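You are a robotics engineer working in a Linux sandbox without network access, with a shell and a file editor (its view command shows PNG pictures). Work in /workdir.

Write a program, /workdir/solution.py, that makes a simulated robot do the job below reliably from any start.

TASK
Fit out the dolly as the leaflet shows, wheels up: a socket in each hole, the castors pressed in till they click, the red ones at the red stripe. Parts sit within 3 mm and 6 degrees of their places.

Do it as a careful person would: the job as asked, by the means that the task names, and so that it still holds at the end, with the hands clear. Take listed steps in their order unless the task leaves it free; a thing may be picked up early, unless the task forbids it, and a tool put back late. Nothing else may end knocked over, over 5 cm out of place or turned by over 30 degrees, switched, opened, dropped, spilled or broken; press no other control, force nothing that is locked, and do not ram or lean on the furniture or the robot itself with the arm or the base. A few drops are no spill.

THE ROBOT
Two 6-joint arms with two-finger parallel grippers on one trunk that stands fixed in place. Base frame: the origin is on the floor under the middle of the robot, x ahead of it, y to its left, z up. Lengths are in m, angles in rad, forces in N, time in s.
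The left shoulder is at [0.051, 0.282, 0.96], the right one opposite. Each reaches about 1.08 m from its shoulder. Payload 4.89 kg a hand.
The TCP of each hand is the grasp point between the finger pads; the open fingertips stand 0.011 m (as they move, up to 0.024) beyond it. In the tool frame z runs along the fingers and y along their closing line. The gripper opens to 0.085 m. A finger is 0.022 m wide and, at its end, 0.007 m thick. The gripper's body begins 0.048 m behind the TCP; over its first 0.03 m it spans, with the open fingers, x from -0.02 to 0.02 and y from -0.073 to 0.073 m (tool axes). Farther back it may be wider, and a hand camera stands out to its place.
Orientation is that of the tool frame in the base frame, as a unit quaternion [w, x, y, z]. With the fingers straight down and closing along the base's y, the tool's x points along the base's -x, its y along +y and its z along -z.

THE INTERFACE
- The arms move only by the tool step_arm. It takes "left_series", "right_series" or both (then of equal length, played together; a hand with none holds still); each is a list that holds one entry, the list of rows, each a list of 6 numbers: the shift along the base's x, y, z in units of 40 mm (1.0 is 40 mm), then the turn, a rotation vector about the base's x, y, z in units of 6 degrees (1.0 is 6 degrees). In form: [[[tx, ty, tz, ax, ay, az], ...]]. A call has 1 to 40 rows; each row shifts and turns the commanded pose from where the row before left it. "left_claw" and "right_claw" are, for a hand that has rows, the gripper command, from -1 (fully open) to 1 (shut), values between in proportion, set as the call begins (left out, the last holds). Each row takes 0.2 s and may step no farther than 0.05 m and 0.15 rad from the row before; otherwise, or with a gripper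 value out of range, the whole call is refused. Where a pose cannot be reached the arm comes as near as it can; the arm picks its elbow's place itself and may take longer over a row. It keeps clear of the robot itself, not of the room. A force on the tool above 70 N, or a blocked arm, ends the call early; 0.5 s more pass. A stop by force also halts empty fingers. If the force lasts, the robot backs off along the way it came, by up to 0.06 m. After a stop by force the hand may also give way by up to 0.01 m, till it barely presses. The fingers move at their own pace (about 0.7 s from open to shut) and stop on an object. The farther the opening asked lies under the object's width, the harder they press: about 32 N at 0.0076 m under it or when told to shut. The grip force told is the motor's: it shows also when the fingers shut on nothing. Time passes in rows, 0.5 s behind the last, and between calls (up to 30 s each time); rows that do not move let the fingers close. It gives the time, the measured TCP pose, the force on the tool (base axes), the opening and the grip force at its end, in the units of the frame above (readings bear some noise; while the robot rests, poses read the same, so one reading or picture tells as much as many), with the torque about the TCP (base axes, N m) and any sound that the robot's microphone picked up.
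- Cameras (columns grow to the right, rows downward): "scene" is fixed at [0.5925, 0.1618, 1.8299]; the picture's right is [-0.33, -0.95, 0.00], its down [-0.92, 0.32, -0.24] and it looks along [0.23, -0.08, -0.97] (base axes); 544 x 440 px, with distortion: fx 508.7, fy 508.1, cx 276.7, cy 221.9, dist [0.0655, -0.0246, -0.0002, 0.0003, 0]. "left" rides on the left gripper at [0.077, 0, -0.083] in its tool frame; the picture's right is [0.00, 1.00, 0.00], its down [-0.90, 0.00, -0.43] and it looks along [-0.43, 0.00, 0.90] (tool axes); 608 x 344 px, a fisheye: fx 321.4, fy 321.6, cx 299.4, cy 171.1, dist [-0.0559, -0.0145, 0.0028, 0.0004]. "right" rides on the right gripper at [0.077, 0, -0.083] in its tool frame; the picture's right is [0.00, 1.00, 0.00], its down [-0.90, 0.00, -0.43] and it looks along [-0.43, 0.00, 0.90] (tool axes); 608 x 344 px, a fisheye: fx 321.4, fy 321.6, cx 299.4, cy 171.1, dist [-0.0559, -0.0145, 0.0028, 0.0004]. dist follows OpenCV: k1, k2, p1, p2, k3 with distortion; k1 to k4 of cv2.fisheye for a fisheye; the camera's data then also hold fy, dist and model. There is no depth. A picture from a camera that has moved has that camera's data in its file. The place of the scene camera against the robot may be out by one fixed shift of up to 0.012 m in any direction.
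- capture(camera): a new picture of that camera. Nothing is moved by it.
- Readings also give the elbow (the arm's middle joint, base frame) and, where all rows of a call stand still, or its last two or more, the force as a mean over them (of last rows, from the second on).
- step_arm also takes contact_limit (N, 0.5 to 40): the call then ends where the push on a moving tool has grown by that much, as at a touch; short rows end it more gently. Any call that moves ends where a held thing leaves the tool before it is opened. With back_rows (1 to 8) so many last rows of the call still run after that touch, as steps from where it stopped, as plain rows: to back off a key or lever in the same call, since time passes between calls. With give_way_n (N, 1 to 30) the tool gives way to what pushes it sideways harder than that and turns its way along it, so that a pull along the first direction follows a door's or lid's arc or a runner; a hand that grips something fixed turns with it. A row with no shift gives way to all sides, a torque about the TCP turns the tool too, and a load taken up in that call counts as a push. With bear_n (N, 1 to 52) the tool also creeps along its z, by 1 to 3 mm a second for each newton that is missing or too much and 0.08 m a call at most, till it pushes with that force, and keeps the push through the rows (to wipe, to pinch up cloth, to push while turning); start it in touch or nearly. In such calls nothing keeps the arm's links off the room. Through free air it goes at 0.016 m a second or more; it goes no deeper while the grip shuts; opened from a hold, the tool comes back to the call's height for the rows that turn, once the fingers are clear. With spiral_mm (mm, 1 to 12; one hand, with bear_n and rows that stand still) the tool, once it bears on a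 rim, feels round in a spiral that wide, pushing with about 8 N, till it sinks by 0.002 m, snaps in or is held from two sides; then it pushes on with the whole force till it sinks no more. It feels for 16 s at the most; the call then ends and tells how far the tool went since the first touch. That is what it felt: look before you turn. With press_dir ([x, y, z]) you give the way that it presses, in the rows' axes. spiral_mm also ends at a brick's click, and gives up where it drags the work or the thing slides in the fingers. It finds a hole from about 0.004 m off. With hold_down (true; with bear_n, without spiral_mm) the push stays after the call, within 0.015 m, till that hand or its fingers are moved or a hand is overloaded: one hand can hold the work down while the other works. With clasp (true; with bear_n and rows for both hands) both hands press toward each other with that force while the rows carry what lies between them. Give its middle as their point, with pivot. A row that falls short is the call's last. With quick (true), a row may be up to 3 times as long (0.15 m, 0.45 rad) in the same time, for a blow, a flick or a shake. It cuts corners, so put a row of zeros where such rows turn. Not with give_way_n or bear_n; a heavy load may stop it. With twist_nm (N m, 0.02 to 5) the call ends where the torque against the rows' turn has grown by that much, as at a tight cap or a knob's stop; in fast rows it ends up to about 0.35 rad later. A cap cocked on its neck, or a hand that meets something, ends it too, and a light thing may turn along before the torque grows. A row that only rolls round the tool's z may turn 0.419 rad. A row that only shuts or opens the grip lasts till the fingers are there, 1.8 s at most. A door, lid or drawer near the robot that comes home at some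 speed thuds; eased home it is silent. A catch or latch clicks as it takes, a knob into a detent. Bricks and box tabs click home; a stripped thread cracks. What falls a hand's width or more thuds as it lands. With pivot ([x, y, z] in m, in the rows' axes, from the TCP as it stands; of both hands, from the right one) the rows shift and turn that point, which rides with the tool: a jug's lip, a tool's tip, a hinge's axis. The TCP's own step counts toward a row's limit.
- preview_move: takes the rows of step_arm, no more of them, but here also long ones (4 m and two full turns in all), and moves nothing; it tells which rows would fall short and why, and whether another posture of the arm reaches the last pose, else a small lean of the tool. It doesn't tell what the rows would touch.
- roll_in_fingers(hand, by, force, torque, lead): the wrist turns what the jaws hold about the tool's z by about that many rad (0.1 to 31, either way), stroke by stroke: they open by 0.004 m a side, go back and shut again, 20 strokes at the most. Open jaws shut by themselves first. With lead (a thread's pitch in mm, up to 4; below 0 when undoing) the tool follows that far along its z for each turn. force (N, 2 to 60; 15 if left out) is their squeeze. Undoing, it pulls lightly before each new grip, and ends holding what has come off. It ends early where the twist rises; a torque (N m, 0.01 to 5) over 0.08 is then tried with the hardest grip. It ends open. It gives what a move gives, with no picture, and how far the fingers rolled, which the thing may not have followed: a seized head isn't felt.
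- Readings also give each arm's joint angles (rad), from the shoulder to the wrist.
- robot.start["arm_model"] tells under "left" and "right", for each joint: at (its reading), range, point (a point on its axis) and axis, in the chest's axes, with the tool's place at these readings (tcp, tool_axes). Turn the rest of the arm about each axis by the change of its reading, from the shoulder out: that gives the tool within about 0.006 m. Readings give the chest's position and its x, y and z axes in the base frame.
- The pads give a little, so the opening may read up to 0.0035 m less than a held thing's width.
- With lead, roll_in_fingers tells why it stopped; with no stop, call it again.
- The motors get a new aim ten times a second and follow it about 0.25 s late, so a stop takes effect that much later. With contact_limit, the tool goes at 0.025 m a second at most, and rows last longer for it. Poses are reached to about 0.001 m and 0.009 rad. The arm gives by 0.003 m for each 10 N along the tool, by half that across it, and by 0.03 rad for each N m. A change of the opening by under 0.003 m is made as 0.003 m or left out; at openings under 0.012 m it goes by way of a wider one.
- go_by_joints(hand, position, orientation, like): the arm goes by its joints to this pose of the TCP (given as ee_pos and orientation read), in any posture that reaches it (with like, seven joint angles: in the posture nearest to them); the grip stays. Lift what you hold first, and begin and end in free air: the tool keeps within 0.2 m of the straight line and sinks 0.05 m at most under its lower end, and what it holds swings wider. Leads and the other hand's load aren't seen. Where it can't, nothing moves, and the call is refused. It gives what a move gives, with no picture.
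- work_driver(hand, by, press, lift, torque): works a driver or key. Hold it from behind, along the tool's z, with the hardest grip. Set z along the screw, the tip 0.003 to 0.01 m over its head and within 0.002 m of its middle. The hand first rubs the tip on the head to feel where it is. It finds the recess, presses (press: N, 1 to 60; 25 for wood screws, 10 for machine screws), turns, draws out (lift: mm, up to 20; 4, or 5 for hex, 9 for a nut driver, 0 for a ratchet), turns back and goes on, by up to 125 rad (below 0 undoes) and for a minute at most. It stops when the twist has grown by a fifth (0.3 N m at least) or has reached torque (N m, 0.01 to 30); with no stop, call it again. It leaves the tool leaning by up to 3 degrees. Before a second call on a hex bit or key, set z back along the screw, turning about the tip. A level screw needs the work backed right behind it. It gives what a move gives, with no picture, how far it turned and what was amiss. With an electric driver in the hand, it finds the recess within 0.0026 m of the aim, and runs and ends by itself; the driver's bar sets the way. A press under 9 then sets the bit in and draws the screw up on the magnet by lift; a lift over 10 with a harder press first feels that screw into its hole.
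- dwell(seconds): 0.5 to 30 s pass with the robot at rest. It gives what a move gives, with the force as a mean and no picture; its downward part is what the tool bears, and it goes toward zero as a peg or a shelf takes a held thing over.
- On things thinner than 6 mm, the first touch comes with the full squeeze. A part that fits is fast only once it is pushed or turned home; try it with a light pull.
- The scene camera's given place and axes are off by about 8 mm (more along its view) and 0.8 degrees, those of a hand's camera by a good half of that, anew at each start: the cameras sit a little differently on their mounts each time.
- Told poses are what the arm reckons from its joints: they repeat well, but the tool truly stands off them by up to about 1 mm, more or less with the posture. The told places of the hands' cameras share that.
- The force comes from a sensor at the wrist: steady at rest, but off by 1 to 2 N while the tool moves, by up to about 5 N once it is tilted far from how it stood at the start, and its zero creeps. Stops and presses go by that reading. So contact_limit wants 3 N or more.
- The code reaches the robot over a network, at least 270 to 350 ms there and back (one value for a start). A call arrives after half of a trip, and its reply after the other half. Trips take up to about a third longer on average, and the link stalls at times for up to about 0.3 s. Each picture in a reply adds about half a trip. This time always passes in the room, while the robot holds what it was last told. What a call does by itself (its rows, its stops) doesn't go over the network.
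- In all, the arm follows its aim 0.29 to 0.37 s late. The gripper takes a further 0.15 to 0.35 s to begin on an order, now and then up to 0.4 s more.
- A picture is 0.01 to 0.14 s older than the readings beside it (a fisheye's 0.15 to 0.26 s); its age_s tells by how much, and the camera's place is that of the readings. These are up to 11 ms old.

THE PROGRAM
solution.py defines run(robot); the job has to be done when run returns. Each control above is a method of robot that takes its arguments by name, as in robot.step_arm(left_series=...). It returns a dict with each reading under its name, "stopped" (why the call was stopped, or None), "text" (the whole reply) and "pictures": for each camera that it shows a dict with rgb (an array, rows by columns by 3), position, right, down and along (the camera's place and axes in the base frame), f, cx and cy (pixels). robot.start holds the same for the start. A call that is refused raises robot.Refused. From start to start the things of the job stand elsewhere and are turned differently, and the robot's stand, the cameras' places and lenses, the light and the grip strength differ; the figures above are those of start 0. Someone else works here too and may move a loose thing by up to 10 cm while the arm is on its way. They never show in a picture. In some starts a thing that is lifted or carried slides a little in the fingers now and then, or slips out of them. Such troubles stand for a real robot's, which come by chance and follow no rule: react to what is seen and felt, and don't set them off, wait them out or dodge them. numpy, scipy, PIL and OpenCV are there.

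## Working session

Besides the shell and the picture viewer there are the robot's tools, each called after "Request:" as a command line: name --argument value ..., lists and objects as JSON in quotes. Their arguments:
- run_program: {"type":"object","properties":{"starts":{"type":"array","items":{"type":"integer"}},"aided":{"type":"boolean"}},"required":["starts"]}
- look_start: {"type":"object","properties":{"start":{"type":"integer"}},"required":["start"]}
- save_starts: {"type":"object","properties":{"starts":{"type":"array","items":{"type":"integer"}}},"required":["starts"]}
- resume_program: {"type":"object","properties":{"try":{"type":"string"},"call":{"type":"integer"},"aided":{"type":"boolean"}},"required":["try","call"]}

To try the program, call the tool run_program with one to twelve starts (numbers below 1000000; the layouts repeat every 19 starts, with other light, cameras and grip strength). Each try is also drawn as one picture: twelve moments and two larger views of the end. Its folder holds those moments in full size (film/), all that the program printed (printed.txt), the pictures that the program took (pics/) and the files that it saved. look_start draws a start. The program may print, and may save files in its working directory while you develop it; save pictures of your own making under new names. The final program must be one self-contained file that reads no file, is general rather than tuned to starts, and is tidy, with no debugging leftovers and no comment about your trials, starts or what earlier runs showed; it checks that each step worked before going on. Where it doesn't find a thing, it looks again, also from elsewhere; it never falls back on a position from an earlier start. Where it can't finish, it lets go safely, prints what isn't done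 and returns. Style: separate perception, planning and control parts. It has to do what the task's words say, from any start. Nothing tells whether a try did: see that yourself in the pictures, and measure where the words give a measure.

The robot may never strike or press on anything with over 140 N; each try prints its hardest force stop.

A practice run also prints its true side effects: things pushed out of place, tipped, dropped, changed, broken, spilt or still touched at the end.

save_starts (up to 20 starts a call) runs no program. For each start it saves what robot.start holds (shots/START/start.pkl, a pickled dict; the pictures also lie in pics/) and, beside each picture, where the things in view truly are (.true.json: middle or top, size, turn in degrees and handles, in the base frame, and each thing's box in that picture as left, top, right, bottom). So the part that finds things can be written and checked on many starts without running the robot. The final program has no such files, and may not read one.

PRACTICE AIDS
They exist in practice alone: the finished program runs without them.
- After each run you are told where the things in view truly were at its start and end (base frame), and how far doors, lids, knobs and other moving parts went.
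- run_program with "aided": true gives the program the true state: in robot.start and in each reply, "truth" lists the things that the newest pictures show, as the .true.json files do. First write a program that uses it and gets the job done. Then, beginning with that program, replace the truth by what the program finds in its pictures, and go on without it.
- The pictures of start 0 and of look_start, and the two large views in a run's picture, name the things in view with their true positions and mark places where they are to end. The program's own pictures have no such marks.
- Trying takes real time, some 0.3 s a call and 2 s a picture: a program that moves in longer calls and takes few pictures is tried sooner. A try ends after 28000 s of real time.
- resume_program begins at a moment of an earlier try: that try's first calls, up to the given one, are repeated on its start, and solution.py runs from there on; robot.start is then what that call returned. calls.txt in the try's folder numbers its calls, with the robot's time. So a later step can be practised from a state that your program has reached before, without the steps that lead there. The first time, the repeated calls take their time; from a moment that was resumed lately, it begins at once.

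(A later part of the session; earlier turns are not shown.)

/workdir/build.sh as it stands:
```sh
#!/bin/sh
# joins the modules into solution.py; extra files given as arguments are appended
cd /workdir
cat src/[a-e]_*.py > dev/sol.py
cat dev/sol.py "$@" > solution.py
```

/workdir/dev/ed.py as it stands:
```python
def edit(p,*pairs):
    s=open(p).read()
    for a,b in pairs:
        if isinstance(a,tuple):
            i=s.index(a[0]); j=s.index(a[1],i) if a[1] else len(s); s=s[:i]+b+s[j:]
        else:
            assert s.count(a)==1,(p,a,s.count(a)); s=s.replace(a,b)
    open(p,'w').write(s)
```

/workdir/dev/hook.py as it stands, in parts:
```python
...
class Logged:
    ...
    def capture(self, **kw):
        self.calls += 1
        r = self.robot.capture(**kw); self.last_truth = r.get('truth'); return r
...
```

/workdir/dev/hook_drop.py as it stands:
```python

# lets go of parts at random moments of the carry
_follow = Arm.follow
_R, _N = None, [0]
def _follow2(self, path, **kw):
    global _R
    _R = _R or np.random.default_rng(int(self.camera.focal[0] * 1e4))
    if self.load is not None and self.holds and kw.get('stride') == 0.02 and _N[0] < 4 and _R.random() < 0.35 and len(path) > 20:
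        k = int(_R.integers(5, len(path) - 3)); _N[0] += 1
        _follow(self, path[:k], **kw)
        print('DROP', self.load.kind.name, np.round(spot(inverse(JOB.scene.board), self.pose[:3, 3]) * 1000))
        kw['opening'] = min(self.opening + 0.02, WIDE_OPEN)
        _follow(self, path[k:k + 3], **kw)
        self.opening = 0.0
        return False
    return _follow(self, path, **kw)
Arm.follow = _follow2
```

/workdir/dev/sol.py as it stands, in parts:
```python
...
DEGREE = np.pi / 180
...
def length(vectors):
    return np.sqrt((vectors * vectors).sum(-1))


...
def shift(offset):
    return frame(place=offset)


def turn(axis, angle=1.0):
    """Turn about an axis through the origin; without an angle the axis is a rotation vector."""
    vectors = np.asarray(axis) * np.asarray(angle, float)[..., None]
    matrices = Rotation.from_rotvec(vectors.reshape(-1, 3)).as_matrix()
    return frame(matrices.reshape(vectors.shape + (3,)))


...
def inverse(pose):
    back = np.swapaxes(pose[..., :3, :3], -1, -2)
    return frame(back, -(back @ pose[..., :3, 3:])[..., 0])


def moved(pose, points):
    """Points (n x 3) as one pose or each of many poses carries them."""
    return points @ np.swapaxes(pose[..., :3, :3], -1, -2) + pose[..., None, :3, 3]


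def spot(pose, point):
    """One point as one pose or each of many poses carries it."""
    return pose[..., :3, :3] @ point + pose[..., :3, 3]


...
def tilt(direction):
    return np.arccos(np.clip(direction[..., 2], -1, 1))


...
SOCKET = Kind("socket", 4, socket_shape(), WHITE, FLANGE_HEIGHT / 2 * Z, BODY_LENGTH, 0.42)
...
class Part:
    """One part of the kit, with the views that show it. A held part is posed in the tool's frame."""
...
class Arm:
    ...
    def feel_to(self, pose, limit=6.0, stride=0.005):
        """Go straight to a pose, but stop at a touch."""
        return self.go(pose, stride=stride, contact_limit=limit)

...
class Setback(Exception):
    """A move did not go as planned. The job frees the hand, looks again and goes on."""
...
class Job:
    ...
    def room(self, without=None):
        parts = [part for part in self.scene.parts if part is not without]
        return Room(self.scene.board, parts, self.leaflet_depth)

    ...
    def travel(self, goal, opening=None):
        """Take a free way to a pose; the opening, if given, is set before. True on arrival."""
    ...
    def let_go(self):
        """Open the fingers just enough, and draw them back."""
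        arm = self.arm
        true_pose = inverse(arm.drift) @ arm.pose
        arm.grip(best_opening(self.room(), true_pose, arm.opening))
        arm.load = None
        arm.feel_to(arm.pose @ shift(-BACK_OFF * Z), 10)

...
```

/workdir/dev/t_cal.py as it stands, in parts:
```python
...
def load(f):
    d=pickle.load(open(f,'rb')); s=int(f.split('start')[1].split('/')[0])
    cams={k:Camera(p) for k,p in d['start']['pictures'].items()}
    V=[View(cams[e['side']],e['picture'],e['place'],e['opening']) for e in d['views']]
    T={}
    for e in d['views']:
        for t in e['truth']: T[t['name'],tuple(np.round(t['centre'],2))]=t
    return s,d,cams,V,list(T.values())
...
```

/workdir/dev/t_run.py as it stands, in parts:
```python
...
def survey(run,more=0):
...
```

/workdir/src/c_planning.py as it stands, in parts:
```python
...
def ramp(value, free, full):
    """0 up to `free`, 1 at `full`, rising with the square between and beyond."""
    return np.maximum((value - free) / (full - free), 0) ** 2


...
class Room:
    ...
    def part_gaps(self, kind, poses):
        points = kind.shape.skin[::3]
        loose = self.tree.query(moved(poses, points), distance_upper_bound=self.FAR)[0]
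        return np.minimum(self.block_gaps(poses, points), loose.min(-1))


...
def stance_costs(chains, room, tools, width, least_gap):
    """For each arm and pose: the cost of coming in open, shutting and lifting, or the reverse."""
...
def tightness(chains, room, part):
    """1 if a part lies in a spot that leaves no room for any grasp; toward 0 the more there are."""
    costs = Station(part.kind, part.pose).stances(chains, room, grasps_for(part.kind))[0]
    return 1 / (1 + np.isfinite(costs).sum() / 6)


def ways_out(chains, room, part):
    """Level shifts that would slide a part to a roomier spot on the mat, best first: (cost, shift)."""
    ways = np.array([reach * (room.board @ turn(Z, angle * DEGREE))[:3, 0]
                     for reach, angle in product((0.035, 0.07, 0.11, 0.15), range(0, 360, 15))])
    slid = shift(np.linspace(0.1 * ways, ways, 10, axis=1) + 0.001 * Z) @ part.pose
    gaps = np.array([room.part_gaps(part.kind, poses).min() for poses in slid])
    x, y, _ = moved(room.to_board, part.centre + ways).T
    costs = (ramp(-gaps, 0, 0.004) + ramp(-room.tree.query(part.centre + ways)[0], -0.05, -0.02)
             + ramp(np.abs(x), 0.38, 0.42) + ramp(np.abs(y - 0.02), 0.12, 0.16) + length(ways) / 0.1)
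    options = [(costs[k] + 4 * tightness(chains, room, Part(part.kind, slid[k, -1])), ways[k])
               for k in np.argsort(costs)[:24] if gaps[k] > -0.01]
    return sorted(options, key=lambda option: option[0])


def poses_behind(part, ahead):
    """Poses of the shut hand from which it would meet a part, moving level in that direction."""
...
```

```bash
cd /workdir && cat > dev/hook_nudge.py <<'E'

_dislodge, _choose = Job.dislodge, Job.choose_nudge
def _choose2(self, step):
    r = _choose(self, step); back = inverse(self.scene.board)
    print('Looking: NUDGE', r[0].kind.name, np.round(spot(back, r[0].centre) * 1000), np.round(back[:3, :3] @ r[3] * 1000)[:2], 'lean %.0f' % (tilt(-r[2][:3, 2]) / DEGREE), '#%d' % ROBOT.calls)
    return r
Job.choose_nudge = _choose2
E
cat > dev/hook_channel.py <<'E'

# lets go of parts over the channels between the racks
_deliver, _M, _Q = Job.deliver, [0], []
def _deliver2(self, route):
    arm = self.arm; kind = arm.load.kind
    if not _Q: _Q.append(np.random.default_rng(int(arm.camera.focal[0] * 1e4)))
    R = _Q[0]
    if _M[0] < 5 and R.random() < (0.15 if kind is SOCKET else 0.6):
        back = inverse(self.scene.board); now = back @ arm.pose @ arm.load.pose; room = self.room()
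        for _ in range(60):
            side = np.sign(now[0, 3]); x = side * (R.choice([0.168, 0.262, 0.27, 0.345]) + R.normal() * 0.004)
            pose = turn(Z, R.choice([0, np.pi]) + R.normal() * .15) @ turn(X, np.pi / 2) @ turn(Z, R.choice([-1, 1]) * R.uniform(30, 130) * DEGREE) @ shift(-kind.shape.middle)
            pose = shift((x, R.uniform(-.04, .04), R.uniform(.01, .04) - moved(pose, kind.shape.skin)[:, 2].min())) @ pose
            tool = self.scene.board @ pose @ inverse(arm.load.pose)
            if np.isfinite(stance_costs([arm.chain], room, tool[None], arm.opening + .006, .002)[0, 0]) and room.part_gaps(kind, (self.scene.board @ pose)[None])[0] > .002 and self.travel(shift(.04 * Z) @ tool):
                _M[0] += 1; arm.feel_to(tool); self.trouble_spot = arm.pose[:3, 3]; print('DROP', kind.name, np.round(pose[:3, 3] * 1000)); self.let_go()
                raise Setback('put')
    return _deliver(self, route)
Job.deliver = _deliver2
E
./build.sh dev/hook.py dev/hook_drop.py dev/hook_nudge.py
```

```text
(no output)
```

Request:
run_program --starts '[146,153]' --aided true

```text
start 146: the program ran to its end; ended at 1079 s after 401 calls; force stops 0; side effects: none; picture: runs/029_start146/film.png
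truly, at the start (base frame, m): castor socket middle [0.818, 0.233, 0.767], turned -142.0 degrees; castor socket middle [0.699, 0.232, 0.767], turned -54.0 degrees; castor socket middle [0.79, -0.212, 0.767], turned 5.0 degrees; castor socket middle [0.705, -0.215, 0.767], turned -95.0 degrees; grey castor middle [0.845, 0.349, 0.801], turned -90.0 degrees; grey castor middle [0.696, 0.409, 0.768], turned 139.0 degrees; red braked castor middle [0.894, -0.337, 0.767], turned 102.0 degrees; red braked castor middle [0.725, -0.349, 0.767], turned -129.0 degrees; dolly deck middle [0.805, 0.05, 0.766], turned -90.0 degrees
truly, at the end (base frame, m): castor socket middle [0.739, -0.059, 0.774], turned -166.0 degrees; castor socket middle [0.871, 0.157, 0.774], turned 87.0 degrees; castor socket middle [0.871, -0.059, 0.774], turned -74.0 degrees; castor socket middle [0.739, 0.157, 0.774], turned -135.0 degrees; grey castor middle [0.871, 0.146, 0.809], turned -91.0 degrees; grey castor middle [0.74, 0.146, 0.809], turned -91.0 degrees; red braked castor middle [0.739, -0.076, 0.809], turned -89.0 degrees; red braked castor middle [0.871, -0.076, 0.809], turned -89.0 degrees
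Looking again: the socket has left the fingers.
Looking again: the socket has left the fingers.
Looking again: the grey castor has left the fingers.
Looking again: the grey castor has left the fingers.
yaws [(-0.3), (-0.8), (1.4), (1.0)] moves 18 calls 401 t 1078 real 467

start 153: the program ran to its end; ended at 1034 s after 373 calls; force stops 0; side effects: none; picture: runs/029_start153/film.png
truly, at the start (base frame, m): castor socket middle [0.945, 0.165, 0.767], turned -90.0 degrees; castor socket middle [0.765, 0.133, 0.767], turned -10.0 degrees; castor socket middle [0.87, -0.31, 0.767], turned -26.0 degrees; castor socket middle [0.806, -0.264, 0.767], turned 113.0 degrees; grey castor middle [0.873, 0.321, 0.768], turned 84.0 degrees; grey castor middle [0.783, 0.262, 0.768], turned 131.0 degrees; red braked castor middle [0.937, -0.41, 0.767], turned 45.0 degrees; red braked castor middle [0.812, -0.45, 0.767], turned -178.0 degrees
truly, at the end (base frame, m): castor socket middle [0.971, 0.057, 0.774], turned 77.0 degrees; castor socket middle [0.971, -0.159, 0.774], turned 47.0 degrees; castor socket middle [0.839, -0.158, 0.774], turned 107.0 degrees; grey castor middle [0.839, 0.046, 0.809], turned -90.0 degrees; grey castor middle [0.971, 0.046, 0.809], turned -90.0 degrees; red braked castor middle [0.839, -0.176, 0.809], turned -90.0 degrees; red braked castor middle [0.971, -0.176, 0.809], turned -88.0 degrees
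Looking again: the socket has left the fingers.
Looking again: the socket has left the fingers.
Looking again: the grey castor has left the fingers.
Looking again: the grey castor has left the fingers.
yaws [(-0.4), (-1.1), (1.2), (-0.1)] moves 18 calls 373 t 1034 real 437
```

```bash
cd /workdir && ./build.sh dev/hook.py dev/hook_channel.py dev/hook_nudge.py
```

```text
(no output)
```

Request:
run_program --starts '[160,161,162,163,164,165,166,167]' --aided true

```text
start 160: the program ran to its end; ended at 700 s after 251 calls; force stops 0; side effects: none; picture: runs/030_start160/film.png
truly, at the start (base frame, m): castor socket middle [0.845, 0.265, 0.767], turned -90.0 degrees; castor socket middle [0.709, 0.259, 0.767], turned -92.0 degrees; castor socket middle [0.845, -0.165, 0.767], turned -90.0 degrees; castor socket middle [0.775, -0.213, 0.767], turned -179.0 degrees; grey castor middle [0.845, 0.349, 0.801], turned -90.0 degrees; grey castor middle [0.69, 0.347, 0.768], turned 145.0 degrees; red braked castor middle [0.845, -0.289, 0.794], turned 37.0 degrees; red braked castor middle [0.671, -0.231, 0.767], turned 147.0 degrees; dolly deck middle [0.805, 0.05, 0.766], turned -90.0 degrees; green work board middle [0.805, 0.05, 0.761], turned -90.0 degrees
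truly, at the end (base frame, m): castor socket middle [0.871, 0.158, 0.774], turned 19.0 degrees; castor socket middle [0.739, 0.157, 0.774], turned 165.0 degrees; castor socket middle [0.871, -0.058, 0.774], turned 11.0 degrees; castor socket middle [0.739, -0.058, 0.774], turned 135.0 degrees; grey castor middle [0.871, 0.147, 0.809], turned -90.0 degrees; grey castor middle [0.739, 0.146, 0.809], turned -90.0 degrees; red braked castor middle [0.871, -0.075, 0.809], turned -91.0 degrees; red braked castor middle [0.739, -0.076, 0.809], turned -90.0 degrees

yaws [(0.2), (-0.5), (-0.9), (-0.4)] moves 11 calls 251 t 700 real 361

start 161: the program ran to its end; ended at 795 s after 272 calls; force stops 0; side effects: none; picture: runs/030_start161/film.png
truly, at the start (base frame, m): castor socket middle [0.845, 0.215, 0.767], turned -90.0 degrees; castor socket middle [0.656, 0.165, 0.767], turned 171.0 degrees; castor socket middle [0.908, -0.298, 0.767], turned 101.0 degrees; castor socket middle [0.762, -0.274, 0.767], turned 53.0 degrees; grey castor middle [0.845, 0.299, 0.801], turned -90.0 degrees; grey castor middle [0.755, 0.299, 0.801], turned -90.0 degrees; red braked castor middle [0.897, -0.354, 0.767], turned 58.0 degrees; red braked castor middle [0.766, -0.398, 0.767], turned 16.0 degrees
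truly, at the end (base frame, m): castor socket middle [0.871, 0.108, 0.774], turned -118.0 degrees; castor socket middle [0.739, 0.108, 0.774], turned 16.0 degrees; castor socket middle [0.871, -0.108, 0.774], turned -158.0 degrees; castor socket middle [0.739, -0.108, 0.774], turned 108.0 degrees; grey castor middle [0.871, 0.097, 0.809], turned -89.0 degrees; grey castor middle [0.739, 0.097, 0.809], turned -90.0 degrees; red braked castor middle [0.74, -0.125, 0.809], turned -88.0 degrees; red braked castor middle [0.871, -0.125, 0.809], turned -90.0 degrees
Looking again: put.
yaws [(0.8), (-0.6), (-0.1), (1.7)] moves 12 calls 272 t 794 real 419

start 162: the program ran to its end; ended at 755 s after 269 calls; force stops 0; side effects: none; picture: runs/030_start162/film.png
truly, at the start (base frame, m): castor socket middle [0.945, 0.315, 0.767], turned -90.0 degrees; castor socket middle [0.766, 0.254, 0.767], turned 70.0 degrees; castor socket middle [0.855, -0.085, 0.767], turned -28.0 degrees; castor socket middle [0.821, -0.148, 0.767], turned -90.0 degrees; grey castor middle [0.945, 0.399, 0.801], turned -90.0 degrees; grey castor middle [0.774, 0.384, 0.768], turned 75.0 degrees; red braked castor middle [0.949, -0.275, 0.767], turned -135.0 degrees; red braked castor middle [0.762, -0.268, 0.767], turned 7.0 degrees
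truly, at the end (base frame, m): castor socket middle [0.972, 0.208, 0.774], turned -133.0 degrees; castor socket middle [0.971, -0.008, 0.774], turned -77.0 degrees; castor socket middle [0.839, -0.008, 0.774], turned -105.0 degrees; grey castor middle [0.972, 0.197, 0.809], turned -89.0 degrees; grey castor middle [0.84, 0.197, 0.809], turned -89.0 degrees; red braked castor middle [0.839, -0.025, 0.809], turned -90.0 degrees; red braked castor middle [0.972, -0.025, 0.809], turned -88.0 degrees

yaws [(0.8), (0.1), (1.4), (0.1)] moves 12 calls 269 t 754 real 389

start 163: the program ran to its end; ended at 884 s after 313 calls; force stops 0; side effects: none; picture: runs/030_start163/film.png
truly, at the start (base frame, m): castor socket middle [0.829, 0.125, 0.767], turned 71.0 degrees; castor socket middle [0.673, 0.141, 0.767], turned 105.0 degrees; castor socket middle [0.845, -0.299, 0.767], turned -114.0 degrees; castor socket middle [0.757, -0.298, 0.767], turned 104.0 degrees; grey castor middle [0.792, 0.322, 0.768], turned 93.0 degrees; grey castor middle [0.762, 0.216, 0.768], turned 68.0 degrees; red braked castor middle [0.909, -0.381, 0.767], turned -26.0 degrees; red braked castor middle [0.742, -0.365, 0.798], turned 74.0 degrees; dolly deck middle [0.805, -0.05, 0.766], turned -90.0 degrees; green work board middle [0.805, -0.05, 0.761], turned -90.0 degrees
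truly, at the end (base frame, m): castor socket middle [0.871, 0.058, 0.774], turned 157.0 degrees; castor socket middle [0.739, 0.059, 0.774], turned -93.0 degrees; castor socket middle [0.871, -0.158, 0.774], turned 53.0 degrees; castor socket middle [0.739, -0.158, 0.774], turned -28.0 degrees; grey castor middle [0.871, 0.047, 0.809], turned -90.0 degrees; grey castor middle [0.739, 0.047, 0.809], turned -90.0 degrees; red braked castor middle [0.739, -0.175, 0.809], turned -88.0 degrees; red braked castor middle [0.871, -0.175, 0.809], turned -89.0 degrees
Looking again: put.
yaws [(0.5), (-0.5), (1.0), (1.3)] moves 14 calls 313 t 884 real 432

start 164: the program ran to its end; ended at 787 s after 282 calls; force stops 0; side effects: none; picture: runs/030_start164/film.png
truly, at the start (base frame, m): castor socket middle [0.845, 0.165, 0.767], turned -90.0 degrees; castor socket middle [0.663, 0.116, 0.767], turned -58.0 degrees; castor socket middle [0.936, -0.281, 0.767], turned -77.0 degrees; castor socket middle [0.738, -0.227, 0.767], turned 142.0 degrees; grey castor middle [0.845, 0.249, 0.801], turned -90.0 degrees; grey castor middle [0.736, 0.2, 0.771], turned -101.0 degrees; red braked castor middle [0.905, -0.353, 0.767], turned 135.0 degrees; red braked castor middle [0.805, -0.431, 0.767], turned 144.0 degrees
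truly, at the end (base frame, m): castor socket middle [0.871, 0.058, 0.774], turned -2.0 degrees; castor socket middle [0.739, 0.058, 0.774], turned 65.0 degrees; castor socket middle [0.739, -0.158, 0.774], turned -75.0 degrees; castor socket middle [0.871, -0.158, 0.774], turned 178.0 degrees; grey castor middle [0.871, 0.047, 0.809], turned -89.0 degrees; grey castor middle [0.739, 0.047, 0.809], turned -90.0 degrees; red braked castor middle [0.739, -0.175, 0.809], turned -90.0 degrees; red braked castor middle [0.871, -0.175, 0.809], turned -90.0 degrees
Looking again: the red castor is not where it was.
Looking again: put.
yaws [(0.6), (-0.9), (-0.3), (-0.1)] moves 14 calls 282 t 787 real 398

start 165: the program ran to its end; ended at 741 s after 262 calls; force stops 0; side effects: none; picture: runs/030_start165/film.png
truly, at the start (base frame, m): castor socket middle [0.818, 0.233, 0.767], turned -142.0 degrees; castor socket middle [0.699, 0.232, 0.767], turned -54.0 degrees; castor socket middle [0.79, -0.212, 0.767], turned 5.0 degrees; castor socket middle [0.705, -0.215, 0.767], turned -95.0 degrees; grey castor middle [0.845, 0.349, 0.801], turned -90.0 degrees; grey castor middle [0.696, 0.409, 0.768], turned 139.0 degrees; red braked castor middle [0.894, -0.337, 0.767], turned 102.0 degrees; red braked castor middle [0.725, -0.349, 0.767], turned -129.0 degrees; dolly deck middle [0.805, 0.05, 0.766], turned -90.0 degrees; green work board middle [0.805, 0.05, 0.761], turned -90.0 degrees
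truly, at the end (base frame, m): castor socket middle [0.871, 0.157, 0.774], turned 133.0 degrees; castor socket middle [0.739, 0.158, 0.774], turned 16.0 degrees; castor socket middle [0.871, -0.059, 0.774], turned 120.0 degrees; castor socket middle [0.739, -0.058, 0.774], turned 2.0 degrees; grey castor middle [0.871, 0.146, 0.809], turned -90.0 degrees; grey castor middle [0.74, 0.147, 0.809], turned -88.0 degrees; red braked castor middle [0.74, -0.075, 0.809], turned -87.0 degrees; red braked castor middle [0.871, -0.076, 0.809], turned -90.0 degrees
Looking again: put.
yaws [(0.7), (0.9), (0.2), (2.4)] moves 12 calls 262 t 741 real 378

start 166: the program ran to its end; ended at 755 s after 268 calls; force stops 0; side effects: none; picture: runs/030_start166/film.png
truly, at the start (base frame, m): castor socket middle [0.845, 0.265, 0.767], turned -90.0 degrees; castor socket middle [0.755, 0.265, 0.767], turned -90.0 degrees; castor socket middle [0.842, -0.124, 0.767], turned 179.0 degrees; castor socket middle [0.695, -0.188, 0.767], turned -167.0 degrees; grey castor middle [0.768, 0.305, 0.777], turned -141.0 degrees; grey castor middle [0.722, 0.405, 0.768], turned -90.0 degrees; red braked castor middle [0.929, -0.222, 0.767], turned -63.0 degrees; red braked castor middle [0.732, -0.331, 0.767], turned 141.0 degrees; dolly deck middle [0.805, 0.05, 0.766], turned -90.0 degrees; green work board middle [0.805, 0.05, 0.761], turned -90.0 degrees
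truly, at the end (base frame, m): castor socket middle [0.871, 0.158, 0.774], turned 94.0 degrees; castor socket middle [0.739, 0.158, 0.774], turned 92.0 degrees; castor socket middle [0.871, -0.058, 0.774], turned 135.0 degrees; castor socket middle [0.739, -0.058, 0.774], turned -113.0 degrees; grey castor middle [0.739, 0.147, 0.809], turned -91.0 degrees; grey castor middle [0.871, 0.147, 0.809], turned -89.0 degrees; red braked castor middle [0.74, -0.075, 0.809], turned -89.0 degrees; red braked castor middle [0.871, -0.075, 0.809], turned -89.0 degrees
Looking again: the grey castor has left the fingers.
yaws [(0.5), (-1.2), (0.7), (1.1)] moves 12 calls 268 t 755 real 388

start 167: the program ran to its end; ended at 775 s after 271 calls; force stops 0; side effects: none; picture: runs/030_start167/film.png
truly, at the start (base frame, m): castor socket middle [0.865, 0.179, 0.767], turned 39.0 degrees; castor socket middle [0.717, 0.205, 0.767], turned 20.0 degrees; castor socket middle [0.95, -0.173, 0.767], turned -179.0 degrees; castor socket middle [0.763, -0.185, 0.763], turned -179.0 degrees; grey castor middle [0.895, 0.299, 0.801], turned -90.0 degrees; grey castor middle [0.816, 0.373, 0.768], turned 115.0 degrees; red braked castor middle [0.969, -0.273, 0.767], turned 2.0 degrees; red braked castor middle [0.764, -0.246, 0.778], turned 4.0 degrees; dolly deck middle [0.855, 0.0, 0.766], turned -90.0 degrees
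truly, at the end (base frame, m): castor socket middle [0.921, 0.108, 0.774], turned 106.0 degrees; castor socket middle [0.789, 0.108, 0.774], turned 73.0 degrees; castor socket middle [0.921, -0.108, 0.774], turned 117.0 degrees; castor socket middle [0.789, -0.108, 0.774], turned 63.0 degrees; grey castor middle [0.921, 0.097, 0.809], turned -89.0 degrees; grey castor middle [0.789, 0.097, 0.809], turned -90.0 degrees; red braked castor middle [0.789, -0.125, 0.809], turned -89.0 degrees; red braked castor middle [0.921, -0.125, 0.809], turned -89.0 degrees

yaws [(0.8), (-0.4), (0.6), (0.6)] moves 12 calls 271 t 775 real 394
```

```bash
cd /workdir && python - <<'E'
import pickle,glob,json
d=pickle.load(open(glob.glob('runs/010_start72/survey.pkl')[0],'rb'))['start']
print(d.keys())
E
tail -2 runs/028_start146/calls.txt | cut -c1-200; grep -n "^24[3-8] \|^ *24[3-8]" runs/028_start146/calls.txt | cut -c1-120; ls shots | tr '\n' ' '
```

```text
dict_keys(['stopped', 'text', 't', 'left_ee_pos', 'left_orientation', 'left_contact_force', 'left_moment', 'left_grip_width', 'left_gripper_force', 'left_joint angles', 'left_elbow', 'right_ee_pos', 'right_orientation', 'right_contact_force', 'right_moment', 'right_grip_width', 'right_gripper_force', 'right_joint angles', 'right_elbow', 'chest position', 'chest axes', 'truth', 'pictures', 'arm_model'])
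384 1151.2 s capture
385 1180.3 s step_arm
243:243 694.6 s step_arm
244:244 696.4 s step_arm
245:245 698.2 s step_arm
246:246 700.3 s step_arm
247:247 704.9 s step_arm
248:248 705.2 s capture
0 1 10 1000 11 12 13 14 15 16 17 18 19 2 20 21 3 34 36 4 5 54321 55 6 7 8 9 999983 
```

Request:
save_starts --starts '[146,153]'

```text
shots/146: start.pkl, pics/000_scene.true.json, pics/000_right.true.json, pics/000_left.true.json
shots/153: start.pkl, pics/000_scene.true.json, pics/000_right.true.json, pics/000_left.true.json
```

```bash
cd /workdir && python - <<'E'
import pickle,json,numpy as np
d=pickle.load(open('shots/146/start.pkl','rb'))
m={k:json.loads(json.dumps(d[k],default=lambda a:np.asarray(a).tolist())) for k in ('arm_model','chest position','chest axes')}
open('dev/hook_resume.py','w').write('''
_run = run
def run(robot):
    start = robot.start
    for k, v in %r.items(): start.setdefault(k, v)
    start['pictures'] = {c: robot.capture(camera=c)['pictures'][c] for c in ('scene', 'left', 'right')}
    _run(robot)
'''%m)
E
./build.sh dev/hook.py dev/hook_nudge.py dev/hook_resume.py
```

```text
(no output)
```

Request:
resume_program --try "028_start146" --call 385 --aided true

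```text
start 146: the program ran to its end; ended at 1797 s after 230 calls; force stops 0; side effects: none; picture: runs/032_start146/film.png
truly, at the start (base frame, m): castor socket middle [0.818, 0.233, 0.767], turned -142.0 degrees; castor socket middle [0.699, 0.232, 0.767], turned -54.0 degrees; castor socket middle [0.79, -0.212, 0.767], turned 5.0 degrees; castor socket middle [0.705, -0.215, 0.767], turned -95.0 degrees; grey castor middle [0.845, 0.349, 0.801], turned -90.0 degrees; grey castor middle [0.696, 0.409, 0.768], turned 139.0 degrees; red braked castor middle [0.894, -0.337, 0.767], turned 102.0 degrees; red braked castor middle [0.725, -0.349, 0.767], turned -129.0 degrees; dolly deck middle [0.805, 0.05, 0.766], turned -90.0 degrees
truly, at the end (base frame, m): castor socket middle [0.871, 0.158, 0.774], turned -103.0 degrees; castor socket middle [0.739, 0.158, 0.774], turned -119.0 degrees; castor socket middle [0.739, -0.058, 0.774], turned 38.0 degrees; castor socket middle [0.871, -0.058, 0.774], turned -6.0 degrees; grey castor middle [0.739, 0.147, 0.809], turned -90.0 degrees; grey castor middle [0.871, 0.147, 0.809], turned -90.0 degrees; red braked castor middle [0.74, -0.075, 0.809], turned -88.0 degrees; red braked castor middle [0.871, -0.075, 0.809], turned -90.0 degrees
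Looking: NUDGE grey castor [-191.   75.   26.] [ 0. 47.] lean 0 #52
yaws [(-0.4), (-0.7), (-0.6), (1.7)] moves 8 calls 227 t 1797 real 259
```

Request:
resume_program --try "028_start153" --call 374 --aided true

```text
start 153: the program ran to its end; ended at 1949 s after 294 calls; force stops 0; side effects: none; picture: runs/033_start153/film.png
truly, at the start (base frame, m): castor socket middle [0.945, 0.165, 0.767], turned -90.0 degrees; castor socket middle [0.765, 0.133, 0.767], turned -10.0 degrees; castor socket middle [0.87, -0.31, 0.767], turned -26.0 degrees; castor socket middle [0.806, -0.264, 0.767], turned 113.0 degrees; grey castor middle [0.873, 0.321, 0.768], turned 84.0 degrees; grey castor middle [0.783, 0.262, 0.768], turned 131.0 degrees; red braked castor middle [0.937, -0.41, 0.767], turned 45.0 degrees; red braked castor middle [0.812, -0.45, 0.767], turned -178.0 degrees
truly, at the end (base frame, m): castor socket middle [0.971, 0.057, 0.774], turned -92.0 degrees; castor socket middle [0.97, -0.159, 0.774], turned 15.0 degrees; castor socket middle [0.839, -0.159, 0.774], turned -16.0 degrees; grey castor middle [0.971, 0.046, 0.809], turned -91.0 degrees; grey castor middle [0.839, 0.046, 0.809], turned -90.0 degrees; red braked castor middle [0.839, -0.176, 0.809], turned -90.0 degrees; red braked castor middle [0.971, -0.176, 0.809], turned -88.0 degrees
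Looking: NUDGE grey castor [-272.   25.   24.] [ 0. 82.] lean 0 #51
Looking again: the grey castor has left the fingers.
Looking again: the fingers met something on their way round the red castor.
yaws [(-1.1), (-0.8), (1.5), (-0.5)] moves 12 calls 291 t 1949 real 359
```

```bash
cd /workdir && for r in 032_start146 033_start153; do grep -A14 NUDGE runs/$r/log.txt | cut -c1-130; echo; done; grep -B8 -A6 "met something" runs/033_start153/log.txt | cut -c1-140
```

```text
Looking: NUDGE grey castor [-191.   75.   26.] [ 0. 47.] lean 0 #52
    still grey castor 4.2 0.22
    still grey castor 3.2 0.61
    still socket 2.3 0.82
    grey castor [-0.228  0.096  0.016] 0.77 0.89 rests
#65 t1366 take grey castor [-215.   98.   17.] left cost 6.1 w65 lean 11
    still grey castor 1.3 0.70
         err [ 0.4 -0.3 -0.4] yaw -1 tilt 101/100 reg [ 0.1 -0.2  0.4]
    #78 l [0.7799 0.0626 0.809 ] F [-2.1, -0.5, 0.7] w 0.0649 stopped in row 11 (left hand): the force on the tool changed by as m
    leave lying [ 21. -14.  44.] lean 15 F [-2.1 -0.5  0.7]
    still grey castor 1.2 0.76
    still grey castor 1.3 0.74
    still socket 1.3 0.83
    still socket 1.3 0.78
#87 t1432 take grey castor [-16. -33.  43.] left cost 1.6 w50 lean 46

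Looking: NUDGE grey castor [-272.   25.   24.] [ 0. 82.] lean 0 #51
    still grey castor 1.7 0.15
    still grey castor 2.2 0.59
    still socket 0.8 0.78
    grey castor [-0.268  0.088  0.024] 0.61 0.62 rests
#64 t1327 take grey castor [-272.   91.   24.] left cost 9.0 w32 lean 30
    still grey castor 0.4 0.53
         err [-1.2  0.2 -0.3] yaw 1 tilt 61/60 reg [-0.1  0.3 -0.1]
    #70 l [0.9881 0.2195 0.8187] F [0.1, -1.0, -0.5] w 0.0212 stopped in row 7 (left hand): the held thing left the tool; the comm
    #72 l [0.9887 0.2197 0.8369] F [0.8, -1.8, 1.0] w 0.0 stopped in row 6 (left hand): the held thing left the tool; the comman [
Looking again: the grey castor has left the fingers.
    still grey castor 2.6 0.61
    still socket 1.0 0.73
    grey castor [-0.268  0.08   0.032] 0.61 0.67 rests
#81 t1381 take grey castor [-95.  66.  77.] left cost 0.4 w50 lean 33

    #199 r [ 0.9674 -0.1795  0.8439] F [4.4, 3.2, 17.6] w 0.0496 None ['heard: snap']
    leave pressed [108.  66.  37.] lean 33 F [2.2 0.5 3.6]
    still red castor 0.9 0.75
         err [ 0.3  0.6 -0.6] yaw -1 tilt 0/0 reg [-0.3 -0.3 -0.6]
#207 t1711 take red castor [377.  44.  16.] right cost 3.2 w50 lean 2
    still red castor 1.3 0.72
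         err [-0.3 -0.4  0.6] yaw -0 tilt 91/91 reg [-0.  -1.3 -0.4]
    #211 r [ 0.9506 -0.4257  0.8032] F [-0.4, 0.0, 2.1] w 0.0629 stopped in row 9 (right hand): the force on the tool changed by as muc []
Looking again: the fingers met something on their way round the red castor.
    still red castor 3.6 0.07
    red castor [0.396 0.096 0.016] 0.72 0.59 rests
#219 t1746 take red castor [379. 103.  15.] right cost 7.6 w65 lean 14
    still red castor 1.2 0.79
         err [-0.  -0.3  0.4] yaw -1 tilt 91/91 reg [ 0.  -0.7 -0.5]
    #230 r [ 0.8832 -0.0626  0.8099] F [0.1, 0.8, 0.4] w 0.0647 stopped in row 11 (right hand): the force on the tool changed by as mu []
```

View /workdir/runs/033_start153/film.png

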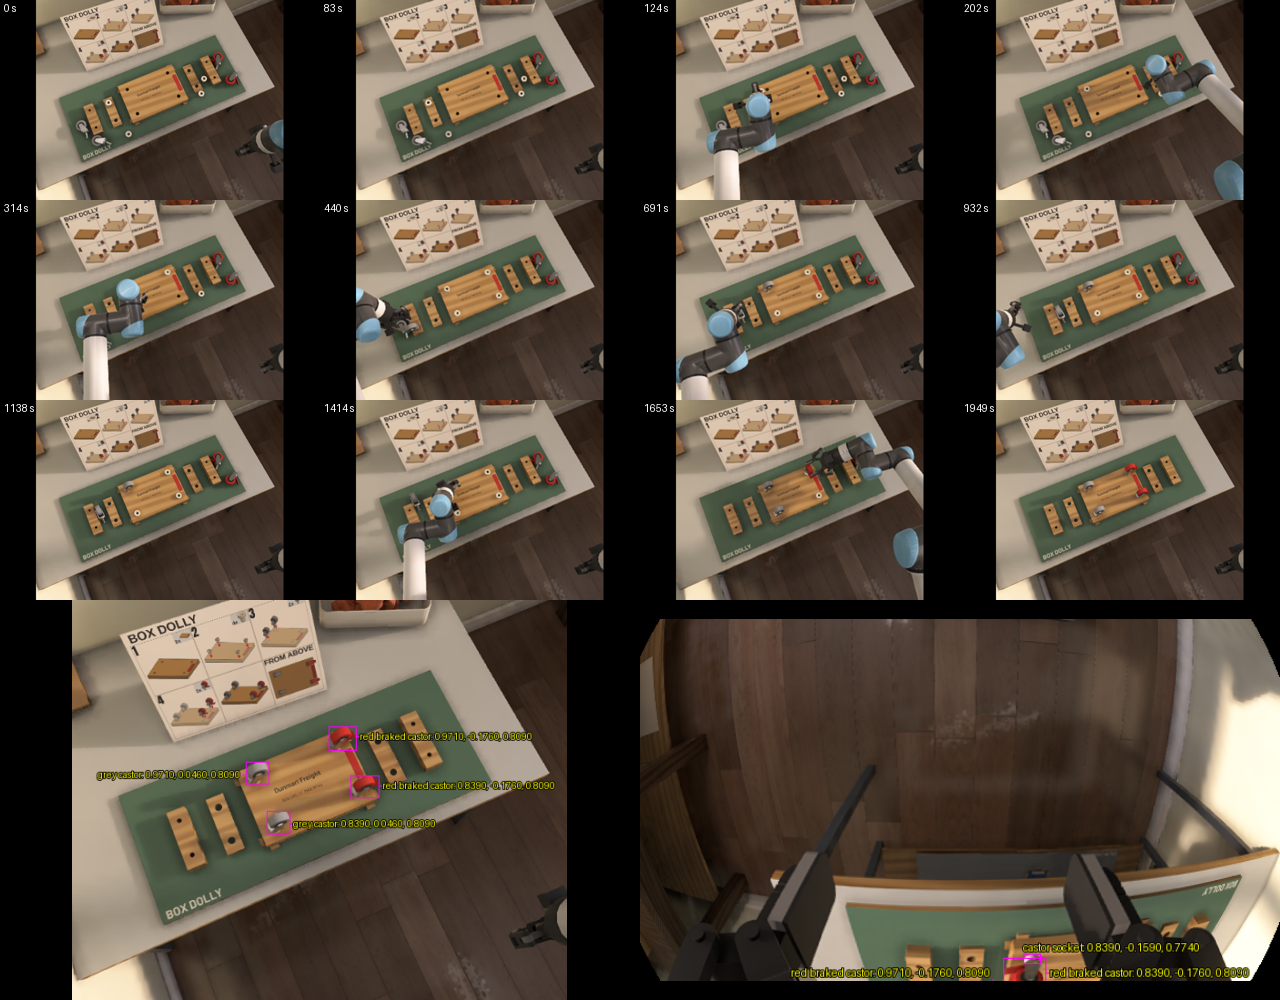

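```bash
cd /workdir && python - <<'E'
import sys; sys.path.insert(0,'dev')
from ed import edit
edit('src/c_planning.py',
(('''    costs = (ramp(-gaps, 0, 0.004) + ramp(-room.tree''','''    return sorted(options, key=lambda option: option[0])


def poses_behind'''),
'''    off_mat = ramp(np.abs(x), 0.38, 0.42) + ramp(-y, 0.1, 0.125) + ramp(y, 0.14, 0.18)
    hemmed_in = ramp(-room.tree.query(part.centre + ways)[0], -0.05, -0.02)
    costs = ramp(-gaps, 0, 0.004) + off_mat + hemmed_in + length(ways) / 0.1
    options = [(costs[k] + 4 * tightness(chains, room, Part(part.kind, slid[k, -1])), ways[k])
               for k in np.argsort(costs)[:24] if costs[k] < 5]
'''))
E
cat > dev/hook_force.py <<'E'

_cr, _F = Job.choose_route, [0, None]
def _cr2(self, step):
    if _F[1] is None: _F[1] = np.random.default_rng(int(self.arm.camera.focal[0] * 1e4))
    r = _cr(self, step)
    if _F[0] < 4 and _F[1].random() < 0.35:
        try: _choose(self, step)
        except Impasse: return r
        _F[0] += 1; return None
    return r
Job.choose_route = _cr2
E
./build.sh dev/hook.py dev/hook_nudge.py dev/hook_force.py; cd dev; export OMP_NUM_THREADS=1 OPENBLAS_NUM_THREADS=1; python t_nudge.py | awk '{print $1,$NF}' | tr '\n' ';'
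```

```text
16 NONE;109 ok;123 NONE;148 NONE;170 ok;245 ok;254 ok;328 ok;339 ok;380 ok;429 ok;538 ok;552 ok;558 STILL;581 ok;631 ok;637 ok;650 ok;692 ok;712 NONE;746 ok;762 ok;779 ok;793 ok;853 ok;887 ok;
```

Request:
run_program --starts '[170,171,172,173,174,175]' --aided true

```text
start 170: the program ran to its end; ended at 960 s after 309 calls; force stops 0; side effects: none; picture: runs/034_start170/film.png
truly, at the start (base frame, m): castor socket middle [0.845, 0.265, 0.767], turned -90.0 degrees; castor socket middle [0.662, 0.25, 0.767], turned 180.0 degrees; castor socket middle [0.897, -0.233, 0.767], turned 70.0 degrees; castor socket middle [0.76, -0.207, 0.767], turned 93.0 degrees; grey castor middle [0.845, 0.349, 0.801], turned -90.0 degrees; grey castor middle [0.696, 0.334, 0.768], turned 165.0 degrees; red braked castor middle [0.764, -0.313, 0.767], turned 144.0 degrees; red braked castor middle [0.677, -0.285, 0.767], turned 128.0 degrees; dolly deck middle [0.805, 0.05, 0.766], turned -90.0 degrees
truly, at the end (base frame, m): castor socket middle [0.739, 0.158, 0.774], turned -34.0 degrees; castor socket middle [0.871, 0.158, 0.774], turned 56.0 degrees; castor socket middle [0.739, -0.058, 0.774], turned 135.0 degrees; castor socket middle [0.871, -0.058, 0.774], turned -140.0 degrees; grey castor middle [0.871, 0.147, 0.809], turned -90.0 degrees; grey castor middle [0.74, 0.147, 0.809], turned -88.0 degrees; red braked castor middle [0.871, -0.075, 0.809], turned -90.0 degrees; red braked castor middle [0.74, -0.075, 0.809], turned -89.0 degrees
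Looking: NUDGE socket [283.  92.  26.] [24. 41.] lean 0 #23
Looking: NUDGE socket [-215.   40.   26.] [ 0. 82.] lean 0 #36
Looking again: the fingers did not shut on the socket as they should.
Looking: NUDGE socket [-205.   49.   26.] [21. 79.] lean 0 #64
Looking again: the fingers met something on their way round the socket.
Looking: NUDGE grey castor [-305. -106.   15.] [-82.   0.] lean 0 #159
yaws [(0.5), (1.3), (0.4), (1.1)] moves 12 calls 309 t 960 real 603

start 171: the program ran to its end; ended at 1086 s after 340 calls; force stops 0; side effects: none; picture: runs/034_start171/film.png
truly, at the start (base frame, m): castor socket middle [0.895, 0.315, 0.767], turned -90.0 degrees; castor socket middle [0.748, 0.318, 0.767], turned -165.0 degrees; castor socket middle [0.851, -0.152, 0.767], turned 50.0 degrees; castor socket middle [0.762, -0.139, 0.767], turned 12.0 degrees; grey castor middle [0.895, 0.399, 0.801], turned -90.0 degrees; grey castor middle [0.834, 0.474, 0.768], turned -142.0 degrees; red braked castor middle [0.838, -0.28, 0.767], turned -49.0 degrees; red braked castor middle [0.76, -0.308, 0.767], turned -65.0 degrees
truly, at the end (base frame, m): castor socket middle [0.921, 0.208, 0.774], turned -28.0 degrees; castor socket middle [0.789, 0.208, 0.774], turned 109.0 degrees; castor socket middle [0.789, -0.008, 0.774], turned -75.0 degrees; castor socket middle [0.921, -0.008, 0.774], turned 43.0 degrees; grey castor middle [0.921, 0.197, 0.809], turned -89.0 degrees; grey castor middle [0.789, 0.197, 0.809], turned -89.0 degrees; red braked castor middle [0.789, -0.025, 0.809], turned -91.0 degrees; red braked castor middle [0.922, -0.025, 0.809], turned -87.0 degrees
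Looking: NUDGE socket [-215.   40.   26.] [ 0. 82.] lean 0 #23
Looking: NUDGE socket [-215.   47.   27.] [-41.  71.] lean 0 #37
Looking: NUDGE socket [251.  -4.  25.] [12. 45.] lean 0 #66
Looking again: the fingers did not shut on the socket as they should.
Looking again: the socket is not where it was.
Looking: NUDGE socket [ -3. -22.  42.] [ 45. -12.] lean 0 #160
yaws [(0.3), (0.3), (2.5), (-0.6)] moves 14 calls 340 t 1085 real 649

start 172: the program ran to its end; ended at 1032 s after 340 calls; force stops 0; side effects: none; picture: runs/034_start172/film.png
truly, at the start (base frame, m): castor socket middle [0.945, 0.165, 0.767], turned -90.0 degrees; castor socket middle [0.765, 0.133, 0.767], turned -10.0 degrees; castor socket middle [0.87, -0.31, 0.767], turned -26.0 degrees; castor socket middle [0.806, -0.264, 0.767], turned 113.0 degrees; grey castor middle [0.873, 0.321, 0.768], turned 84.0 degrees; grey castor middle [0.783, 0.262, 0.768], turned 131.0 degrees; red braked castor middle [0.937, -0.41, 0.767], turned 45.0 degrees; red braked castor middle [0.812, -0.45, 0.767], turned -178.0 degrees
truly, at the end (base frame, m): castor socket middle [0.971, 0.057, 0.774], turned 45.0 degrees; castor socket middle [0.839, 0.057, 0.774], turned -107.0 degrees; castor socket middle [0.838, -0.159, 0.774], turned -165.0 degrees; castor socket middle [0.97, -0.159, 0.774], turned -135.0 degrees; grey castor middle [0.839, 0.046, 0.809], turned -91.0 degrees; grey castor middle [0.971, 0.046, 0.809], turned -90.0 degrees; red braked castor middle [0.838, -0.176, 0.809], turned -90.0 degrees; red braked castor middle [0.971, -0.176, 0.809], turned -89.0 degrees
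Looking: NUDGE socket [260. -35.  26.] [ -0. -47.] lean 0 #23
Looking: NUDGE socket [-215.   40.   26.] [ -0. -47.] lean 20 #36
Looking: NUDGE socket [251. -82.  14.] [ -0. -47.] lean 0 #66
Looking: NUDGE grey castor [-372.  -11.   15.] [-12.  45.] lean 0 #168
yaws [(-0.2), (-1.5), (0.7), (-0.2)] moves 13 calls 340 t 1032 real 588

start 173: the program ran to its end; ended at 915 s after 311 calls; force stops 0; side effects: none; picture: runs/034_start173/film.png
truly, at the start (base frame, m): castor socket middle [0.895, 0.265, 0.767], turned -90.0 degrees; castor socket middle [0.805, 0.265, 0.767], turned -90.0 degrees; castor socket middle [0.859, -0.213, 0.767], turned -82.0 degrees; castor socket middle [0.748, -0.24, 0.767], turned -150.0 degrees; grey castor middle [0.895, 0.349, 0.801], turned -90.0 degrees; grey castor middle [0.764, 0.411, 0.774], turned -145.0 degrees; red braked castor middle [0.951, -0.298, 0.767], turned -46.0 degrees; red braked castor middle [0.842, -0.337, 0.767], turned -95.0 degrees; dolly deck middle [0.855, 0.05, 0.766], turned -90.0 degrees; green work board middle [0.855, 0.05, 0.761], turned -90.0 degrees
truly, at the end (base frame, m): castor socket middle [0.788, -0.059, 0.774], turned 165.0 degrees; castor socket middle [0.921, 0.157, 0.774], turned -58.0 degrees; castor socket middle [0.92, -0.059, 0.774], turned -134.0 degrees; castor socket middle [0.789, 0.157, 0.774], turned -64.0 degrees; grey castor middle [0.921, 0.146, 0.809], turned -90.0 degrees; grey castor middle [0.789, 0.146, 0.809], turned -90.0 degrees; red braked castor middle [0.788, -0.076, 0.809], turned -90.0 degrees; red braked castor middle [0.92, -0.076, 0.809], turned -90.0 degrees
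Looking: NUDGE socket [-215.   40.   26.] [ 0. 82.] lean 0 #23
Looking: NUDGE socket [-215.   47.   27.] [-41.  71.] lean 0 #37
Looking: NUDGE socket [-220.   54.   24.] [-58.  58.] lean 0 #66
Looking again: the grey castor is not where it was.
Looking: NUDGE grey castor [-373. -101.   15.] [-12.  45.] lean 0 #166
yaws [(0.1), (-0.6), (-0.9), (0.1)] moves 12 calls 311 t 915 real 599

start 174: the program ran to its end; ended at 994 s after 328 calls; force stops 0; side effects: none; picture: runs/034_start174/film.png
truly, at the start (base frame, m): castor socket middle [0.845, 0.215, 0.767], turned -90.0 degrees; castor socket middle [0.716, 0.195, 0.767], turned 109.0 degrees; castor socket middle [0.836, -0.252, 0.767], turned 58.0 degrees; castor socket middle [0.701, -0.254, 0.767], turned -18.0 degrees; grey castor middle [0.845, 0.299, 0.801], turned -90.0 degrees; grey castor middle [0.765, 0.354, 0.768], turned -115.0 degrees; red braked castor middle [0.949, -0.31, 0.767], turned -34.0 degrees; red braked castor middle [0.789, -0.383, 0.767], turned -174.0 degrees; dolly deck middle [0.805, 0.0, 0.766], turned -90.0 degrees; green work board middle [0.805, 0.0, 0.761], turned -90.0 degrees
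truly, at the end (base frame, m): castor socket middle [0.739, 0.108, 0.774], turned 166.0 degrees; castor socket middle [0.871, 0.108, 0.774], turned 1.0 degrees; castor socket middle [0.739, -0.108, 0.774], turned 66.0 degrees; castor socket middle [0.871, -0.108, 0.774], turned 164.0 degrees; grey castor middle [0.871, 0.097, 0.809], turned -90.0 degrees; grey castor middle [0.739, 0.097, 0.809], turned -89.0 degrees; red braked castor middle [0.871, -0.125, 0.809], turned -90.0 degrees; red braked castor middle [0.74, -0.125, 0.809], turned -88.0 degrees
Looking: NUDGE socket [-215.   40.   26.] [21. 79.] lean 0 #23
Looking: NUDGE socket [-213.   46.   27.] [ 0. 82.] lean 0 #37
Looking: NUDGE socket [252.  31.  26.] [ 0. 82.] lean 0 #66
Looking: NUDGE grey castor [-361.  -59.   15.] [ -0. -47.] lean 0 #179
Looking again: the red castor has left the fingers.
yaws [(0.4), (0.2), (0.3), (1.6)] moves 13 calls 328 t 994 real 621

start 175: the program ran to its end; ended at 1280 s after 409 calls; force stops 0; side effects: none; picture: runs/034_start175/film.png
truly, at the start (base frame, m): castor socket middle [0.845, 0.265, 0.767], turned -90.0 degrees; castor socket middle [0.755, 0.265, 0.767], turned -90.0 degrees; castor socket middle [0.87, -0.206, 0.767], turned -27.0 degrees; castor socket middle [0.698, -0.134, 0.767], turned 82.0 degrees; grey castor middle [0.821, 0.415, 0.768], turned 74.0 degrees; grey castor middle [0.703, 0.336, 0.768], turned -172.0 degrees; red braked castor middle [0.891, -0.298, 0.767], turned 71.0 degrees; red braked castor middle [0.681, -0.263, 0.767], turned 132.0 degrees
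truly, at the end (base frame, m): castor socket middle [0.872, 0.158, 0.774], turned -152.0 degrees; castor socket middle [0.739, 0.159, 0.774], turned 95.0 degrees; castor socket middle [0.739, -0.058, 0.774], turned 132.0 degrees; castor socket middle [0.871, -0.058, 0.774], turned 165.0 degrees; grey castor middle [0.74, 0.147, 0.809], turned -88.0 degrees; grey castor middle [0.872, 0.147, 0.809], turned -89.0 degrees; red braked castor middle [0.871, -0.075, 0.809], turned -90.0 degrees; red braked castor middle [0.74, -0.075, 0.809], turned -89.0 degrees
Looking: NUDGE socket [-215.   40.   26.] [ 0. 82.] lean 0 #23
Looking: NUDGE socket [256.  65.  26.] [ 0. 47.] lean 0 #37
Looking: NUDGE socket [-215.  -50.   26.] [ 41. -71.] lean 0 #68
Looking: NUDGE grey castor [-362.   36.   15.] [-21. -79.] lean 0 #172
Looking again: the grey castor has left the fingers.
yaws [(0.6), (1.3), (0.4), (0.9)] moves 17 calls 409 t 1279 real 744
```

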